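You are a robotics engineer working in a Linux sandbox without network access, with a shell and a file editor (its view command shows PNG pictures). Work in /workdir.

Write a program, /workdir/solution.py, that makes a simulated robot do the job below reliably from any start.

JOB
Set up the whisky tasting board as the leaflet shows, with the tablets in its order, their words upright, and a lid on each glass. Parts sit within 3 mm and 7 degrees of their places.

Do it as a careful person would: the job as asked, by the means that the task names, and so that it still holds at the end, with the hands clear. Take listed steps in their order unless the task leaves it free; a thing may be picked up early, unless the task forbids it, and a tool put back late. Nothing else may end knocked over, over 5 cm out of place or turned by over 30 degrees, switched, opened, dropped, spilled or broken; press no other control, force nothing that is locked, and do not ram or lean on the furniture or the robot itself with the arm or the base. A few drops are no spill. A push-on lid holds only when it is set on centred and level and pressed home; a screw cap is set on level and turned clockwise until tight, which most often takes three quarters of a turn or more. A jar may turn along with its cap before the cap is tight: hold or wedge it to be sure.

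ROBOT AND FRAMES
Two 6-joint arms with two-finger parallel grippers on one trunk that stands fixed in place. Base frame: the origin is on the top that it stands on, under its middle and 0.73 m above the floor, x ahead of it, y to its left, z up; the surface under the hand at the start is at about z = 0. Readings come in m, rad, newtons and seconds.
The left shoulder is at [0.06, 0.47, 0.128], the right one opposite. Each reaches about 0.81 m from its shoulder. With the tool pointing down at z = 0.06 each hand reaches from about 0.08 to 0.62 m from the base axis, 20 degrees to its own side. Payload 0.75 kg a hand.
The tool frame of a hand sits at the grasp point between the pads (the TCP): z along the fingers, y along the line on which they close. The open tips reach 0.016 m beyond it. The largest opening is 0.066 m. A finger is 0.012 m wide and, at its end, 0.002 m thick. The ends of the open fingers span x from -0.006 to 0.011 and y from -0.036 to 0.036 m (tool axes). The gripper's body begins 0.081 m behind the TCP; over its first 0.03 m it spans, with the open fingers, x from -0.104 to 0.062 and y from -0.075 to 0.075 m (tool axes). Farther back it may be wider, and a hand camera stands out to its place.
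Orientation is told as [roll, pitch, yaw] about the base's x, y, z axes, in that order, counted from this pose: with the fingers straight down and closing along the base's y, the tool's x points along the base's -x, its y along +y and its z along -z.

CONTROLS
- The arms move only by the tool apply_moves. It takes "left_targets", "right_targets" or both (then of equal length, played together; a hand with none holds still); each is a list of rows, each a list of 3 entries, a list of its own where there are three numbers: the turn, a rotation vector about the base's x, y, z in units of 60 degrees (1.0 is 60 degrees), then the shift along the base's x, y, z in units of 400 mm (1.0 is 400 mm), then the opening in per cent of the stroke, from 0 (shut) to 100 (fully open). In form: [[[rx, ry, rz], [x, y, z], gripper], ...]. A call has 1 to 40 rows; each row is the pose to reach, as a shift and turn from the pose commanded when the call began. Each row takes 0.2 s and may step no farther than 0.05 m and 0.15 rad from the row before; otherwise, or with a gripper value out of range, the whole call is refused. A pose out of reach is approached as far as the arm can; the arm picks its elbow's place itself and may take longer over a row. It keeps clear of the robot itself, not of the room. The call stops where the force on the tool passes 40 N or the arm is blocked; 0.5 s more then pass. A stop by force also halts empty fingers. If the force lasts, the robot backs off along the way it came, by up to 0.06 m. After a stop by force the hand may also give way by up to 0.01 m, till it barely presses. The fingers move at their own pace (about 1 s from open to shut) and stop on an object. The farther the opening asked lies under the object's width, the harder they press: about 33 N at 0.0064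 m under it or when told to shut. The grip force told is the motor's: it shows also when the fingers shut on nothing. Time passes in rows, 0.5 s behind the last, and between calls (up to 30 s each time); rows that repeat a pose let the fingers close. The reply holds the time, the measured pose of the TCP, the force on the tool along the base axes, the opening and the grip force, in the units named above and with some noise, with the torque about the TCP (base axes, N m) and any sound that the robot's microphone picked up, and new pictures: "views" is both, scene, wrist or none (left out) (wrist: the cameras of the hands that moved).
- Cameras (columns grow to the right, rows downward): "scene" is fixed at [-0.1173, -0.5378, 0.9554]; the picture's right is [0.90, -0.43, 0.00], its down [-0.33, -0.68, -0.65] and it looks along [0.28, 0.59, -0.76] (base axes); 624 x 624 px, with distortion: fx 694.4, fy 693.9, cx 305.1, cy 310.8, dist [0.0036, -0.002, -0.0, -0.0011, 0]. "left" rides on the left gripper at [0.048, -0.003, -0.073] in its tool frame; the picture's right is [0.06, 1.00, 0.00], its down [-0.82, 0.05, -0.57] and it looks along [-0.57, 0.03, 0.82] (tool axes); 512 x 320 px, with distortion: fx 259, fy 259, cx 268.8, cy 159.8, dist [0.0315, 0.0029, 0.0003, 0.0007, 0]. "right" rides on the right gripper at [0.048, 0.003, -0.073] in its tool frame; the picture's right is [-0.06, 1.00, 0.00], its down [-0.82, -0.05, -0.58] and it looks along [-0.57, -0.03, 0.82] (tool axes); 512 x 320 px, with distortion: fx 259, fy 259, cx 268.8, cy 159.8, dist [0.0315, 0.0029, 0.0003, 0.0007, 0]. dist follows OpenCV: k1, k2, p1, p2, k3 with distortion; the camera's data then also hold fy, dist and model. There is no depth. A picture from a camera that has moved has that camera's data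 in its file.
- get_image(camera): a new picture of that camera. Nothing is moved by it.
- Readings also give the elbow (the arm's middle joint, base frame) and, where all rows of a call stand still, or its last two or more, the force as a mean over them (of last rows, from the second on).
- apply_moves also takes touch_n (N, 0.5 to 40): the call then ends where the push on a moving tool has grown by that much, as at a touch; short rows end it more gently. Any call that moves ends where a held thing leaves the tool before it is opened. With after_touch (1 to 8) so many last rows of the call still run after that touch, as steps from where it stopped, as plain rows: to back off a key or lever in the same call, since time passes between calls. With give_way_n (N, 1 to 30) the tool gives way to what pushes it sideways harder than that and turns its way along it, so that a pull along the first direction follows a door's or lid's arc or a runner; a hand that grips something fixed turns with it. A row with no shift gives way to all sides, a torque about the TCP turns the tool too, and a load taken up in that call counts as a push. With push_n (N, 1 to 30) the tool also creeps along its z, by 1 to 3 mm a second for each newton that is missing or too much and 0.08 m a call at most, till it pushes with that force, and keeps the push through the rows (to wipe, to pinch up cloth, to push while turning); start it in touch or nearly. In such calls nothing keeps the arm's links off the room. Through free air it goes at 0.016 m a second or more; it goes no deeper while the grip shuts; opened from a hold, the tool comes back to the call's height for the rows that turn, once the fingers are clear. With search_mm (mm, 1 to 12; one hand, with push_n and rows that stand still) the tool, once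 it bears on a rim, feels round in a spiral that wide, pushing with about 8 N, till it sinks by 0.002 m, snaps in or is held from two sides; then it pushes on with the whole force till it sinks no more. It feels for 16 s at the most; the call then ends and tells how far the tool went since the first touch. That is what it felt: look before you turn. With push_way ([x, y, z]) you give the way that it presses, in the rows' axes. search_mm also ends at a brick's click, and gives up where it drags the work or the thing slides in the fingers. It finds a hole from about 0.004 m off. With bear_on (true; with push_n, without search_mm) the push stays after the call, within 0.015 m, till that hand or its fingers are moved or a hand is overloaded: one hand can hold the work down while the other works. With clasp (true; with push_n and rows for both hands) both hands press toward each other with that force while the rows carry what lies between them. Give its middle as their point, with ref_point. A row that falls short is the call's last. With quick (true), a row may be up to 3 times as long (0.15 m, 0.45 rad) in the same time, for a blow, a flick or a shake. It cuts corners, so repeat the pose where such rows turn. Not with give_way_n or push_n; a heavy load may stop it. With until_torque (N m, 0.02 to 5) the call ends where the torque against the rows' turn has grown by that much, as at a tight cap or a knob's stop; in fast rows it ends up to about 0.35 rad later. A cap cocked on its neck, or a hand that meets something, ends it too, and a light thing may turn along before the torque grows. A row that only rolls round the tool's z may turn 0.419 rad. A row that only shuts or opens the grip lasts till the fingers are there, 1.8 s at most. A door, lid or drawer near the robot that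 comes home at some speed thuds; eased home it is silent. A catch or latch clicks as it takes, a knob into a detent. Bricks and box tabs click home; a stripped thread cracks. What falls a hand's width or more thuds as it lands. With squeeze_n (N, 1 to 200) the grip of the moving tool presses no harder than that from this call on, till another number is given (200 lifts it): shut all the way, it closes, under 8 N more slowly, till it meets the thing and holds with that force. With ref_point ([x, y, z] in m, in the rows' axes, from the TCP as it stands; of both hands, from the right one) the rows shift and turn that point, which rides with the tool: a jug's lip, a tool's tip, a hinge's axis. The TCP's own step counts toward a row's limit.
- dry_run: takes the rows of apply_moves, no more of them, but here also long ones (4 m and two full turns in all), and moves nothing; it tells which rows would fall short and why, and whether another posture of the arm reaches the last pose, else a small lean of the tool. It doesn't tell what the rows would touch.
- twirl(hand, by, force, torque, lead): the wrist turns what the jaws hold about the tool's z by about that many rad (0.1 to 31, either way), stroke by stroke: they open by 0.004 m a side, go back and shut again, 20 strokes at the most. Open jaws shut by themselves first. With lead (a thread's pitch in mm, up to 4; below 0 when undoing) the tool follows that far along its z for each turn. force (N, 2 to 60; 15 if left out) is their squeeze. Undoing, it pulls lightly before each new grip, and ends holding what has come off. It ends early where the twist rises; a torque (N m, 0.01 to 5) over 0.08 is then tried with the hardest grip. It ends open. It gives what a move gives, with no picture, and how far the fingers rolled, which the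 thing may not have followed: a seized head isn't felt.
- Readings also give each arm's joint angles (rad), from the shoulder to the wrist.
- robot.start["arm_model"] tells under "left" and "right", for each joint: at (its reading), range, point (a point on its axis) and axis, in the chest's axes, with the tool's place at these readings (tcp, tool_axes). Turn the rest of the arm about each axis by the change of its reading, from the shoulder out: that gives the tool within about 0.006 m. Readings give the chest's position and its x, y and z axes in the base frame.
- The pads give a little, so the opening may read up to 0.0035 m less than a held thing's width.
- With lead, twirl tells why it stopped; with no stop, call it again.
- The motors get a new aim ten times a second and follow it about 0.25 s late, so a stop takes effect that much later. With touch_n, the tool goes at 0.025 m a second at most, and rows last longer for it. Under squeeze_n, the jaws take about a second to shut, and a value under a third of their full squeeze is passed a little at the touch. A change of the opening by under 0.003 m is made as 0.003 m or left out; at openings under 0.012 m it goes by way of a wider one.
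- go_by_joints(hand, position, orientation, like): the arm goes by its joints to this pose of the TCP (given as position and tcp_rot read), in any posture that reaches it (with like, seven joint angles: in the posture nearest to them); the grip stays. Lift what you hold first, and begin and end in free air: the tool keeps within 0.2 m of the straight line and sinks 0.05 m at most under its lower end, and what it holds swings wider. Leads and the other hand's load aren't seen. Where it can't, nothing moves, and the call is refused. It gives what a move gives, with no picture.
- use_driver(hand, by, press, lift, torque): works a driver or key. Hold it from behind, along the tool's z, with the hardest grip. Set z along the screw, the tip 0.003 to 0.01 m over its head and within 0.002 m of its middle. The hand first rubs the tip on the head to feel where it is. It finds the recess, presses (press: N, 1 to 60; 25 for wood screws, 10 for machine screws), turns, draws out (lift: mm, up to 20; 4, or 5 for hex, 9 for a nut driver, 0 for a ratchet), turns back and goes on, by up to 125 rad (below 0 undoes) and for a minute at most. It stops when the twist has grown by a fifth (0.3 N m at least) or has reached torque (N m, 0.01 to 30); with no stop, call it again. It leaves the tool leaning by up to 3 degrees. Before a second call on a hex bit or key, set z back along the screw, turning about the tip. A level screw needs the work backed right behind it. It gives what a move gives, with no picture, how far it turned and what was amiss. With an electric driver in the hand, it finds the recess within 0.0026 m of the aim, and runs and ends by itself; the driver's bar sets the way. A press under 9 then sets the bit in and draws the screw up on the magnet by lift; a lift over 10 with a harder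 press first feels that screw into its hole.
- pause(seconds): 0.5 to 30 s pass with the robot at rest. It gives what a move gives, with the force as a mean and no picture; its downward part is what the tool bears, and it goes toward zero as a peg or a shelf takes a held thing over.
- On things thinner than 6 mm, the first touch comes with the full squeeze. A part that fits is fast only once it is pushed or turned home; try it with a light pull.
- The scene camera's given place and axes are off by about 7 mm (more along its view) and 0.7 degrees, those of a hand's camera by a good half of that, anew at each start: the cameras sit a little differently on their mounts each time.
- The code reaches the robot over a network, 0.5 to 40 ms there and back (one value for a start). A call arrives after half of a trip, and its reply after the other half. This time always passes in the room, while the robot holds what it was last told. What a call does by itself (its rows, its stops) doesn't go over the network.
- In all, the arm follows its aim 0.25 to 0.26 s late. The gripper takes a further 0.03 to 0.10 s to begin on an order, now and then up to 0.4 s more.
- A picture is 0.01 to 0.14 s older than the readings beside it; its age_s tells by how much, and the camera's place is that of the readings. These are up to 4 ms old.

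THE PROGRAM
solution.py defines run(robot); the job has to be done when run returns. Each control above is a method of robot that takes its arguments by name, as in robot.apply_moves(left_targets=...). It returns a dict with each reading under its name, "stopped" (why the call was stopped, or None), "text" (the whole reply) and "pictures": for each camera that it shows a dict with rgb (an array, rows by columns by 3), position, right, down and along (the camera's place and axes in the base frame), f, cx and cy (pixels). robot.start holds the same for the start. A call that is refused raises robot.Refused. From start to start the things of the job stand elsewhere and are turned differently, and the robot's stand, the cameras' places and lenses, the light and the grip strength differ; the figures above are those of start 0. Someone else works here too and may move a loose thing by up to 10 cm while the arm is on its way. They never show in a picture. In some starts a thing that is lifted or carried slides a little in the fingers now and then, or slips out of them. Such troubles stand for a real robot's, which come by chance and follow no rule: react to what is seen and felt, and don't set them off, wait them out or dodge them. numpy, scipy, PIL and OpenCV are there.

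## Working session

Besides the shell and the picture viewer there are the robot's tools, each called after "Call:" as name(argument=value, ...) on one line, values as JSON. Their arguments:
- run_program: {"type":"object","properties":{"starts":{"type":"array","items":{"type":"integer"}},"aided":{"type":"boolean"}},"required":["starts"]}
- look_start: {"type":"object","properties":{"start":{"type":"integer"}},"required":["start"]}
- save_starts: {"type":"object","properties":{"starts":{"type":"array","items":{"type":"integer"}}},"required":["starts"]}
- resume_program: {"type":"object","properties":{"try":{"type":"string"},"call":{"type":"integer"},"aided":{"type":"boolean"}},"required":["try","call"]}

Start 0 reads:
time_s: 0.0
left_position: [0.2976, 0.2945, 0.305]
left_tcp_rot: [0.009, 0.009, -0.002]
left_contact_force: [1.4, 0.3, 1.0]
left_moment: [0.0, 0.01, 0.0]
left_gripper_width: 0.066
left_grip_force: 0.0
left_joint angles: [0.637, -0.175, 0.0, 1.508, 0.0, 1.822, 0.634]
left_elbow: [0.065, 0.466, 0.434]
right_position: [0.3953, -0.4699, 0.2034]
right_tcp_rot: [-0.002, 0.012, 0.003]
right_contact_force: [0.2, -0.5, 0.1]
right_moment: [0.04, 0.0, -0.02]
right_gripper_width: 0.066
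right_grip_force: 0.0
right_joint angles: [0.002, -0.068, 0.0, 1.733, -0.002, 1.491, -0.003]
right_elbow: [0.099, -0.4699, 0.431]
chest position: [0.0, 0.0, 0.1278]
chest axes: [[1.0, 0.0, 0.0], [0.0, 1.0, 0.0], [0.0, 0.0, 1.0]]
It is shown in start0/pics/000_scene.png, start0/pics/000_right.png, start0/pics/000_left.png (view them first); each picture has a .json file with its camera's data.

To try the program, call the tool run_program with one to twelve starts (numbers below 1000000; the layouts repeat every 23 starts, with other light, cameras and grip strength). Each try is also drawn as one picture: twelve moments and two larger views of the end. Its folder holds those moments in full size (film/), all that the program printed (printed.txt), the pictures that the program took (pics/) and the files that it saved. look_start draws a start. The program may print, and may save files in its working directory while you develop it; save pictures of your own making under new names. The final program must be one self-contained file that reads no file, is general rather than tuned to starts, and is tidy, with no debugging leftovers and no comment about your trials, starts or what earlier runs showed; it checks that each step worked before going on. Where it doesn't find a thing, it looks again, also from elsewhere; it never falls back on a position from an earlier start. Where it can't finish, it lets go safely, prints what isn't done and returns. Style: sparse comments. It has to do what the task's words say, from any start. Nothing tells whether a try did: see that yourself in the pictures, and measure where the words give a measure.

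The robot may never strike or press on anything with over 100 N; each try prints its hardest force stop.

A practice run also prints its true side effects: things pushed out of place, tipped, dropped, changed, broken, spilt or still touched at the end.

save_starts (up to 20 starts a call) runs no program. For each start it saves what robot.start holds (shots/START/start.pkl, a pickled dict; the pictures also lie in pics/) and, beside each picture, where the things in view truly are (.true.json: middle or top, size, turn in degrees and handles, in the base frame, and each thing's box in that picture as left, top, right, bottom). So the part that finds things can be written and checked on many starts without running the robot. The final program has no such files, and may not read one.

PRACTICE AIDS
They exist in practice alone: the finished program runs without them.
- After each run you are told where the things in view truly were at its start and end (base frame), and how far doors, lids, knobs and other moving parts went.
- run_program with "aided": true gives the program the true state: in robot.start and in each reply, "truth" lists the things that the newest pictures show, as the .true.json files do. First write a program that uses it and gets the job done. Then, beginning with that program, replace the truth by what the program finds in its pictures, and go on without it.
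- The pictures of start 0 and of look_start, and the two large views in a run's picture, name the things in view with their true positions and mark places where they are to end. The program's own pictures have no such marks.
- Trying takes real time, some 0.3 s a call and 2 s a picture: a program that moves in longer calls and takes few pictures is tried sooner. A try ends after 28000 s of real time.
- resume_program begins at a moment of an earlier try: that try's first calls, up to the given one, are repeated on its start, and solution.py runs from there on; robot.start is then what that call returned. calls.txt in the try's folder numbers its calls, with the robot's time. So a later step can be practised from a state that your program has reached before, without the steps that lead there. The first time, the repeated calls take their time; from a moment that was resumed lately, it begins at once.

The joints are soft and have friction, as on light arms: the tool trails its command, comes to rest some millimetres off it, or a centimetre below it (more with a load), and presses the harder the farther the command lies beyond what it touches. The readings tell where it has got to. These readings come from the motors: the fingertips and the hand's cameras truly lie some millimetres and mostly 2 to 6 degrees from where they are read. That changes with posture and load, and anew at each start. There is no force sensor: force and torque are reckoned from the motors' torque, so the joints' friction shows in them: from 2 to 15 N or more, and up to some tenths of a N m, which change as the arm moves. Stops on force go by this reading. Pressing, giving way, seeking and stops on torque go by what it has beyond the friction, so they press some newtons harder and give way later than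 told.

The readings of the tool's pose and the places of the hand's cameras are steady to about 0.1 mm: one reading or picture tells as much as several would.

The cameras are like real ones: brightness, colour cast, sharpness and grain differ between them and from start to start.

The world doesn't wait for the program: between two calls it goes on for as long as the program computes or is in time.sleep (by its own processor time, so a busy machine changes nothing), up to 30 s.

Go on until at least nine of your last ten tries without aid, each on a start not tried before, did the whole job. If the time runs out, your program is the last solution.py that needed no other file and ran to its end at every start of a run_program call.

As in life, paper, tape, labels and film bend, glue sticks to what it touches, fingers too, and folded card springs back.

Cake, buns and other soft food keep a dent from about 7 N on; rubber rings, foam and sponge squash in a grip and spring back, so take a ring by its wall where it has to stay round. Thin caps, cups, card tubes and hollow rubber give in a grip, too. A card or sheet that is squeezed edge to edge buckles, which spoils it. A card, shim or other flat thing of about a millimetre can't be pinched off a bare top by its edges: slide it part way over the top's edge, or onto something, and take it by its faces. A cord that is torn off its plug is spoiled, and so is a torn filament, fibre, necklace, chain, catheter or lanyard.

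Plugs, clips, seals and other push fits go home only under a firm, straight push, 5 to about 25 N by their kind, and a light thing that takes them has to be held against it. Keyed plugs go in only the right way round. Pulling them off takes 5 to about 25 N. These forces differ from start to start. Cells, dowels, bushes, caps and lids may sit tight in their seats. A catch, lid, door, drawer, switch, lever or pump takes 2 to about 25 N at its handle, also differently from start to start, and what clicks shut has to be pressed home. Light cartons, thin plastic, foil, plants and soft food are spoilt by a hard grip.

```bash
cd /workdir; ls -laR . | head -50; cat start0/pics/*.json; nproc; free -g
```

```text
.:
total 16
drwxr-xr-x  4 agent agent 4096 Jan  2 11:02 .
drwxr-xr-x 22 root  root  4096 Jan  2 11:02 ..
drwxr-xr-x  2 agent agent 4096 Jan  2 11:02 pics
drwxr-xr-x  3 agent agent 4096 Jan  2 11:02 start0

./pics:
total 8
drwxr-xr-x 2 agent agent 4096 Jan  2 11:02 .
drwxr-xr-x 4 agent agent 4096 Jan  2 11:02 ..

./start0:
total 12
drwxr-xr-x 3 agent agent 4096 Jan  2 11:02 .
drwxr-xr-x 4 agent agent 4096 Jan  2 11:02 ..
drwxr-xr-x 2 agent agent 4096 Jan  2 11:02 pics

./start0/pics:
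total 1032
drwxr-xr-x 2 agent agent   4096 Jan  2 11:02 .
drwxr-xr-x 3 agent agent   4096 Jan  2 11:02 ..
-rw-r--r-- 1 agent agent    275 Jan  1  1970 000_left.json
-rw-r--r-- 1 agent agent 242106 Jan  1  1970 000_left.png
-rw-r--r-- 1 agent agent    275 Jan  1  1970 000_right.json
-rw-r--r-- 1 agent agent 222472 Jan  1  1970 000_right.png
-rw-r--r-- 1 agent agent    276 Jan  1  1970 000_scene.json
-rw-r--r-- 1 agent agent 562119 Jan  1  1970 000_scene.png
{"position": [0.2484, 0.2923, 0.3786], "right": [-0.0569, 0.9984, 0.0089], "down": [0.8217, 0.0418, 0.5683], "along": [0.5671, 0.0397, -0.8227], "f": 259.0, "cx": 268.8, "cy": 159.8, "fy": 259.0, "dist": [0.0315, 0.0029, 0.0003, 0.0007, 0], "model": "radial", "age_s": 0.034}{"position": [0.3484, -0.4672, 0.2771], "right": [0.057, 0.9983, -0.0024], "down": [0.8232, -0.0456, 0.566], "along": [0.565, -0.0342, -0.8244], "f": 259.0, "cx": 268.8, "cy": 159.8, "fy": 259.0, "dist": [0.0315, 0.0029, 0.0003, 0.0007, 0], "model": "radial", "age_s": 0.036}{"position": [-0.1173, -0.5378, 0.9554], "right": [0.9012, -0.4335, 0.0], "down": [-0.3289, -0.6837, -0.6515], "along": [0.2824, 0.5871, -0.7587], "f": 694.4, "cx": 305.1, "cy": 310.8, "fy": 693.9, "dist": [0.0036, -0.002, -0.0, -0.0011, 0], "model": "radial", "age_s": 0.052}2
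               total        used        free      shared  buff/cache   available
Mem:               3           0           3           0           0           3
Swap:              0           0           0
```

View /workdir/start0/pics/000_scene.png

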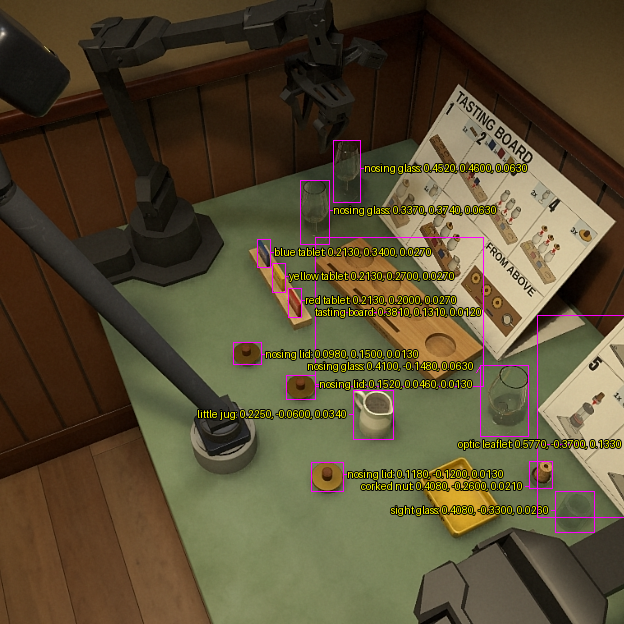

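View /workdir/start0/pics/000_right.png

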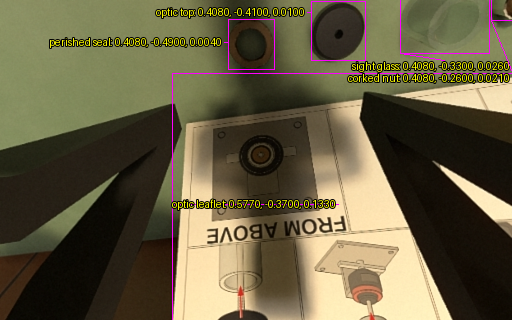

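View /workdir/start0/pics/000_left.png

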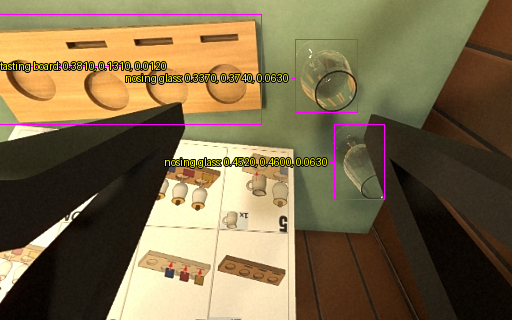

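Call:
save_starts(starts=[0,1,2,3,4,5,6,7,8,9,10,11])

```text
shots/0: start.pkl, pics/000_scene.true.json, pics/000_right.true.json, pics/000_left.true.json
shots/1: start.pkl, pics/000_scene.true.json, pics/000_right.true.json, pics/000_left.true.json
shots/2: start.pkl, pics/000_scene.true.json, pics/000_right.true.json, pics/000_left.true.json
shots/3: start.pkl, pics/000_scene.true.json, pics/000_right.true.json, pics/000_left.true.json
shots/4: start.pkl, pics/000_scene.true.json, pics/000_right.true.json, pics/000_left.true.json
shots/5: start.pkl, pics/000_scene.true.json, pics/000_right.true.json, pics/000_left.true.json
shots/6: start.pkl, pics/000_scene.true.json, pics/000_right.true.json, pics/000_left.true.json
shots/7: start.pkl, pics/000_scene.true.json, pics/000_right.true.json, pics/000_left.true.json
shots/8: start.pkl, pics/000_scene.true.json, pics/000_right.true.json, pics/000_left.true.json
shots/9: start.pkl, pics/000_scene.true.json, pics/000_right.true.json, pics/000_left.true.json
shots/10: start.pkl, pics/000_scene.true.json, pics/000_right.true.json, pics/000_left.true.json
shots/11: start.pkl, pics/000_scene.true.json, pics/000_right.true.json, pics/000_left.true.json
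```

```bash
cd /workdir; ls -R shots/0; cat shots/0/pics/000_scene.true.json; echo; python3 -c "
import pickle
d=pickle.load(open('shots/0/start.pkl','rb'))
for k,v in d.items():
    if k=='pictures':
        for c,p in v.items(): print(c,{a:(b if a!='rgb' else b.shape) for a,b in p.items()})
    else: print(k,':',v)
"; python3 -V; python3 -c "
import cv2,scipy,numpy;print(cv2.__version__,scipy.__version__,numpy.__version__)"; pip list 2>/dev/null
```

```text
shots/0:
pics
start.pkl

shots/0/pics:
000_left.json
000_left.png
000_left.true.json
000_right.json
000_right.png
000_right.true.json
000_scene.json
000_scene.png
000_scene.true.json
{"time_s": 0.0, "things": [{"name": "tasting board", "centre": [0.381, 0.131, 0.012], "size": [0.34, 0.112, 0.024], "yaw": -80.0, "tilt": 0, "foot_top_z": [0.0, 0.024], "box": [315, 237, 483, 386]}, {"name": "nosing glass", "centre": [0.452, 0.46, 0.063], "size": [0.056, 0.056, 0.125], "yaw": 172.0, "tilt": 0, "foot_top_z": [0.0, 0.125], "box": [333, 140, 360, 202]}, {"name": "nosing lid", "centre": [0.098, 0.15, 0.013], "size": [0.048, 0.048, 0.025], "yaw": -116.0, "tilt": 0, "foot_top_z": [0.0, 0.025], "box": [233, 342, 261, 364]}, {"name": "yellow tablet", "centre": [0.213, 0.27, 0.027], "size": [0.044, 0.006, 0.044], "yaw": -90.0, "tilt": 0, "foot_top_z": [0.005, 0.049], "box": [272, 263, 285, 292]}, {"name": "nosing glass", "centre": [0.337, 0.374, 0.063], "size": [0.056, 0.056, 0.125], "yaw": 101.0, "tilt": 0, "foot_top_z": [0.0, 0.125], "box": [300, 180, 329, 244]}, {"name": "nosing lid", "centre": [0.152, 0.046, 0.013], "size": [0.048, 0.048, 0.025], "yaw": -66.0, "tilt": 0, "foot_top_z": [0.0, 0.025], "box": [286, 375, 315, 399]}, {"name": "red tablet", "centre": [0.213, 0.2, 0.027], "size": [0.044, 0.006, 0.044], "yaw": -90.0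, "tilt": 0, "foot_top_z": [0.005, 0.049], "box": [288, 288, 301, 317]}, {"name": "nosing glass", "centre": [0.41, -0.148, 0.063], "size": [0.056, 0.056, 0.125], "yaw": 134.0, "tilt": 0, "foot_top_z": [0.0, 0.125], "box": [480, 365, 528, 436]}, {"name": "nosing lid", "centre": [0.118, -0.12, 0.013], "size": [0.048, 0.048, 0.025], "yaw": 62.0, "tilt": 0, "foot_top_z": [0.0, 0.025], "box": [311, 462, 343, 491]}, {"name": "blue tablet", "centre": [0.213, 0.34, 0.027], "size": [0.044, 0.006, 0.044], "yaw": -90.0, "tilt": 0, "foot_top_z": [0.005, 0.049], "box": [257, 239, 270, 267]}, {"name": "little jug", "centre": [0.225, -0.06, 0.034], "size": [0.073, 0.05, 0.068], "yaw": 113.0, "tilt": 0, "foot_top_z": [0.0, 0.068], "box": [353, 390, 393, 439]}, {"name": "perished seal", "centre": [0.408, -0.49, 0.004], "size": [0.043, 0.043, 0.008], "yaw": 90.0, "tilt": 0, "foot_top_z": [0.0, 0.008]}, {"name": "optic top", "centre": [0.408, -0.41, 0.01], "size": [0.046, 0.046, 0.02], "yaw": 90.0, "tilt": 0, "foot_top_z": [0.0, 0.02]}, {"name": "sight glass", "centre": [0.408, -0.33, 0.026], "size": [0.04, 0.04, 0.052], "yaw": 90.0, "tilt": 0, "foot_top_z": [0.0, 0.052], "box": [555, 491, 594, 532]}, {"name": "optic leaflet", "centre": [0.577, -0.37, 0.133], "size": [0.42, 0.193, 0.265], "yaw": -90.0, "tilt": 0, "foot_top_z": [0.0, 0.265], "box": [537, 315, 627, 517]}, {"name": "corked nut", "centre": [0.408, -0.26, 0.021], "size": [0.028, 0.028, 0.042], "yaw": 90.0, "tilt": 0, "foot_top_z": [0.0, 0.042], "box": [529, 461, 552, 488]}]}
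stopped : None
text : time_s: 0.0
left_position: [0.2976, 0.2945, 0.305]
left_tcp_rot: [0.009, 0.009, -0.002]
left_contact_force: [1.4, 0.3, 1.0]
left_moment: [0.0, 0.01, 0.0]
left_gripper_width: 0.066
left_grip_force: 0.0
left_joint angles: [0.637, -0.175, 0.0, 1.508, 0.0, 1.822, 0.634]
left_elbow: [0.065, 0.466, 0.434]
right_position: [0.3953, -0.4699, 0.2034]
right_tcp_rot: [-0.002, 0.012, 0.003]
right_contact_force: [0.2, -0.5, 0.1]
right_moment: [0.04, 0.0, -0.02]
right_gripper_width: 0.066
right_grip_force: 0.0
right_joint angles: [0.002, -0.068, 0.0, 1.733, -0.002, 1.491, -0.003]
right_elbow: [0.099, -0.4699, 0.431]
chest position: [0.0, 0.0, 0.1278]
chest axes: [[1.0, 0.0, 0.0], [0.0, 1.0, 0.0], [0.0, 0.0, 1.0]]
time_s : 0.0
left_position : [0.2976, 0.2945, 0.305]
left_tcp_rot : [0.009, 0.009, -0.002]
left_contact_force : [1.4, 0.3, 1.0]
left_moment : [0.0, 0.01, 0.0]
left_gripper_width : 0.066
left_grip_force : 0.0
left_joint angles : [0.637, -0.175, 0.0, 1.508, 0.0, 1.822, 0.634]
left_elbow : [0.065, 0.466, 0.434]
right_position : [0.3953, -0.4699, 0.2034]
right_tcp_rot : [-0.002, 0.012, 0.003]
right_contact_force : [0.2, -0.5, 0.1]
right_moment : [0.04, 0.0, -0.02]
right_gripper_width : 0.066
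right_grip_force : 0.0
right_joint angles : [0.002, -0.068, 0.0, 1.733, -0.002, 1.491, -0.003]
right_elbow : [0.099, -0.4699, 0.431]
chest position : [0.0, 0.0, 0.1278]
chest axes : [[1.0, 0.0, 0.0], [0.0, 1.0, 0.0], [0.0, 0.0, 1.0]]
scene {'position': array([-0.1173, -0.5378,  0.9554]), 'right': array([ 0.9012, -0.4335,  0.    ]), 'down': array([-0.3289, -0.6837, -0.6515]), 'along': array([ 0.2824,  0.5871, -0.7587]), 'f': 694.4, 'cx': 305.1, 'cy': 310.8, 'fy': 693.9, 'dist': array([ 0.0036, -0.002 , -0.    , -0.0011,  0.    ]), 'model': 'radial', 'age_s': 0.052, 'rgb': (624, 624, 3)}
right {'position': array([ 0.3484, -0.4672,  0.2771]), 'right': array([ 0.057 ,  0.9983, -0.0024]), 'down': array([ 0.8232, -0.0456,  0.566 ]), 'along': array([ 0.565 , -0.0342, -0.8244]), 'f': 259.0, 'cx': 268.8, 'cy': 159.8, 'fy': 259.0, 'dist': array([0.0315, 0.0029, 0.0003, 0.0007, 0.    ]), 'model': 'radial', 'age_s': 0.036, 'rgb': (320, 512, 3)}
left {'position': array([0.2484, 0.2923, 0.3786]), 'right': array([-0.0569,  0.9984,  0.0089]), 'down': array([0.8217, 0.0418, 0.5683]), 'along': array([ 0.5671,  0.0397, -0.8227]), 'f': 259.0, 'cx': 268.8, 'cy': 159.8, 'fy': 259.0, 'dist': array([0.0315, 0.0029, 0.0003, 0.0007, 0.    ]), 'model': 'radial', 'age_s': 0.034, 'rgb': (320, 512, 3)}
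arm_model : {'left': {'at': [0.6367, -0.17523, 0.0, 1.50779, -0.0007, 1.82195, 0.63408], 'range': [[-3.05433, 3.05433], [-1.81514, 1.22173], [0.0, 0.0], [0.03491, 3.10669], [-3.05433, 3.05433], [-1.8326, 2.19911], [-3.05433, 3.05433]], 'point': [[0.06, 0.47, -0.048], [0.06, 0.47, 0.0], [0.06, 0.47, 0.0], [0.0651, 0.4662, 0.3058], [0.2214, 0.3507, 0.353], [0.2995, 0.2929, 0.3766], [0.2984, 0.2938, 0.2719]], 'axis': [[0.0, 0.0, -1.0], [0.5945, 0.8041, 0.0], [0.0, 0.0, 0.0], [0.5945, 0.8041, 0.0], [-0.7814, 0.5777, -0.236], [0.5943, 0.8042, 0.0007], [0.01, -0.0083, 0.9999]], 'slides': [False, False, False, False, False, False, False], 'tcp': [0.2976, 0.2946, 0.1769], 'tool_axes': [[-1.0, 0.0015, 0.0092], [0.0016, 1.0, 0.0083], [-0.0092, 0.0083, -0.9999]]}, 'right': {'at': [0.00105, -0.06772, 0.0, 1.73241, -0.00175, 1.48964, -0.00367], 'range': [[-3.05433, 3.05433], [-1.81514, 1.22173], [0.0, 0.0], [0.03491, 3.10669], [-3.05433, 3.05433], [-1.8326, 2.19911], [-3.05433, 3.05433]], 'point': [[0.06, -0.47, -0.048], [0.06, -0.47, 0.0], [0.06, -0.47, 0.0], [0.0991, -0.47, 0.3034], [0.2982, -0.4698, 0.2846], [0.3978, -0.4697, 0.2753], [0.3964, -0.4699, 0.1705]], 'axis': [[0.0, 0.0, 1.0], [-0.001, 1.0, 0.0], [0.0, 0.0, 0.0], [-0.001, 1.0, 0.0], [0.9956, 0.001, -0.0937], [-0.0012, 1.0, -0.0018], [-0.0127, -0.0018, -0.9999]], 'slides': [False, False, False, False, False, False, False], 'tcp': [0.3953, -0.47, 0.0755], 'tool_axes': [[-0.9999, -0.004, 0.0119], [-0.004, 1.0, -0.0018], [-0.0119, -0.0018, -0.9999]]}}
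Python 3.13.15
4.12.0 1.16.1 2.3.5
```

Call:
save_starts(starts=[12,13,14,15,16,17,18,19,20,21,22])

```text
shots/12: start.pkl, pics/000_scene.true.json, pics/000_right.true.json, pics/000_left.true.json
shots/13: start.pkl, pics/000_scene.true.json, pics/000_right.true.json, pics/000_left.true.json
shots/14: start.pkl, pics/000_scene.true.json, pics/000_right.true.json, pics/000_left.true.json
shots/15: start.pkl, pics/000_scene.true.json, pics/000_right.true.json, pics/000_left.true.json
shots/16: start.pkl, pics/000_scene.true.json, pics/000_right.true.json, pics/000_left.true.json
shots/17: start.pkl, pics/000_scene.true.json, pics/000_right.true.json, pics/000_left.true.json
shots/18: start.pkl, pics/000_scene.true.json, pics/000_right.true.json, pics/000_left.true.json
shots/19: start.pkl, pics/000_scene.true.json, pics/000_right.true.json, pics/000_left.true.json
shots/20: start.pkl, pics/000_scene.true.json, pics/000_right.true.json, pics/000_left.true.json
shots/21: start.pkl, pics/000_scene.true.json, pics/000_right.true.json, pics/000_left.true.json
shots/22: start.pkl, pics/000_scene.true.json, pics/000_right.true.json, pics/000_left.true.json
```

```bash
cd /workdir; mkdir -p tmp; cat > tmp/mont.py <<'E'
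import cv2,numpy as np
for k,rng in enumerate([range(0,6),range(6,12),range(12,18),range(18,23)]):
    ims=[cv2.imread(f'shots/{i}/pics/000_scene.png') for i in rng]
    for i,im in zip(rng,ims): cv2.putText(im,str(i),(10,30),0,1,(255,255,255),2)
    while len(ims)<6: ims.append(ims[0]*0)
    cv2.imwrite(f'tmp/m{k}.png',np.vstack([np.hstack(ims[:3]),np.hstack(ims[3:])]))
im=cv2.imread('shots/0/pics/000_scene.png')
cv2.imwrite('tmp/c.png',cv2.resize(im[70:400,300:624],None,fx=4,fy=4,interpolation=cv2.INTER_CUBIC))
E
python3 tmp/mont.py
```

```text
(no output)
```

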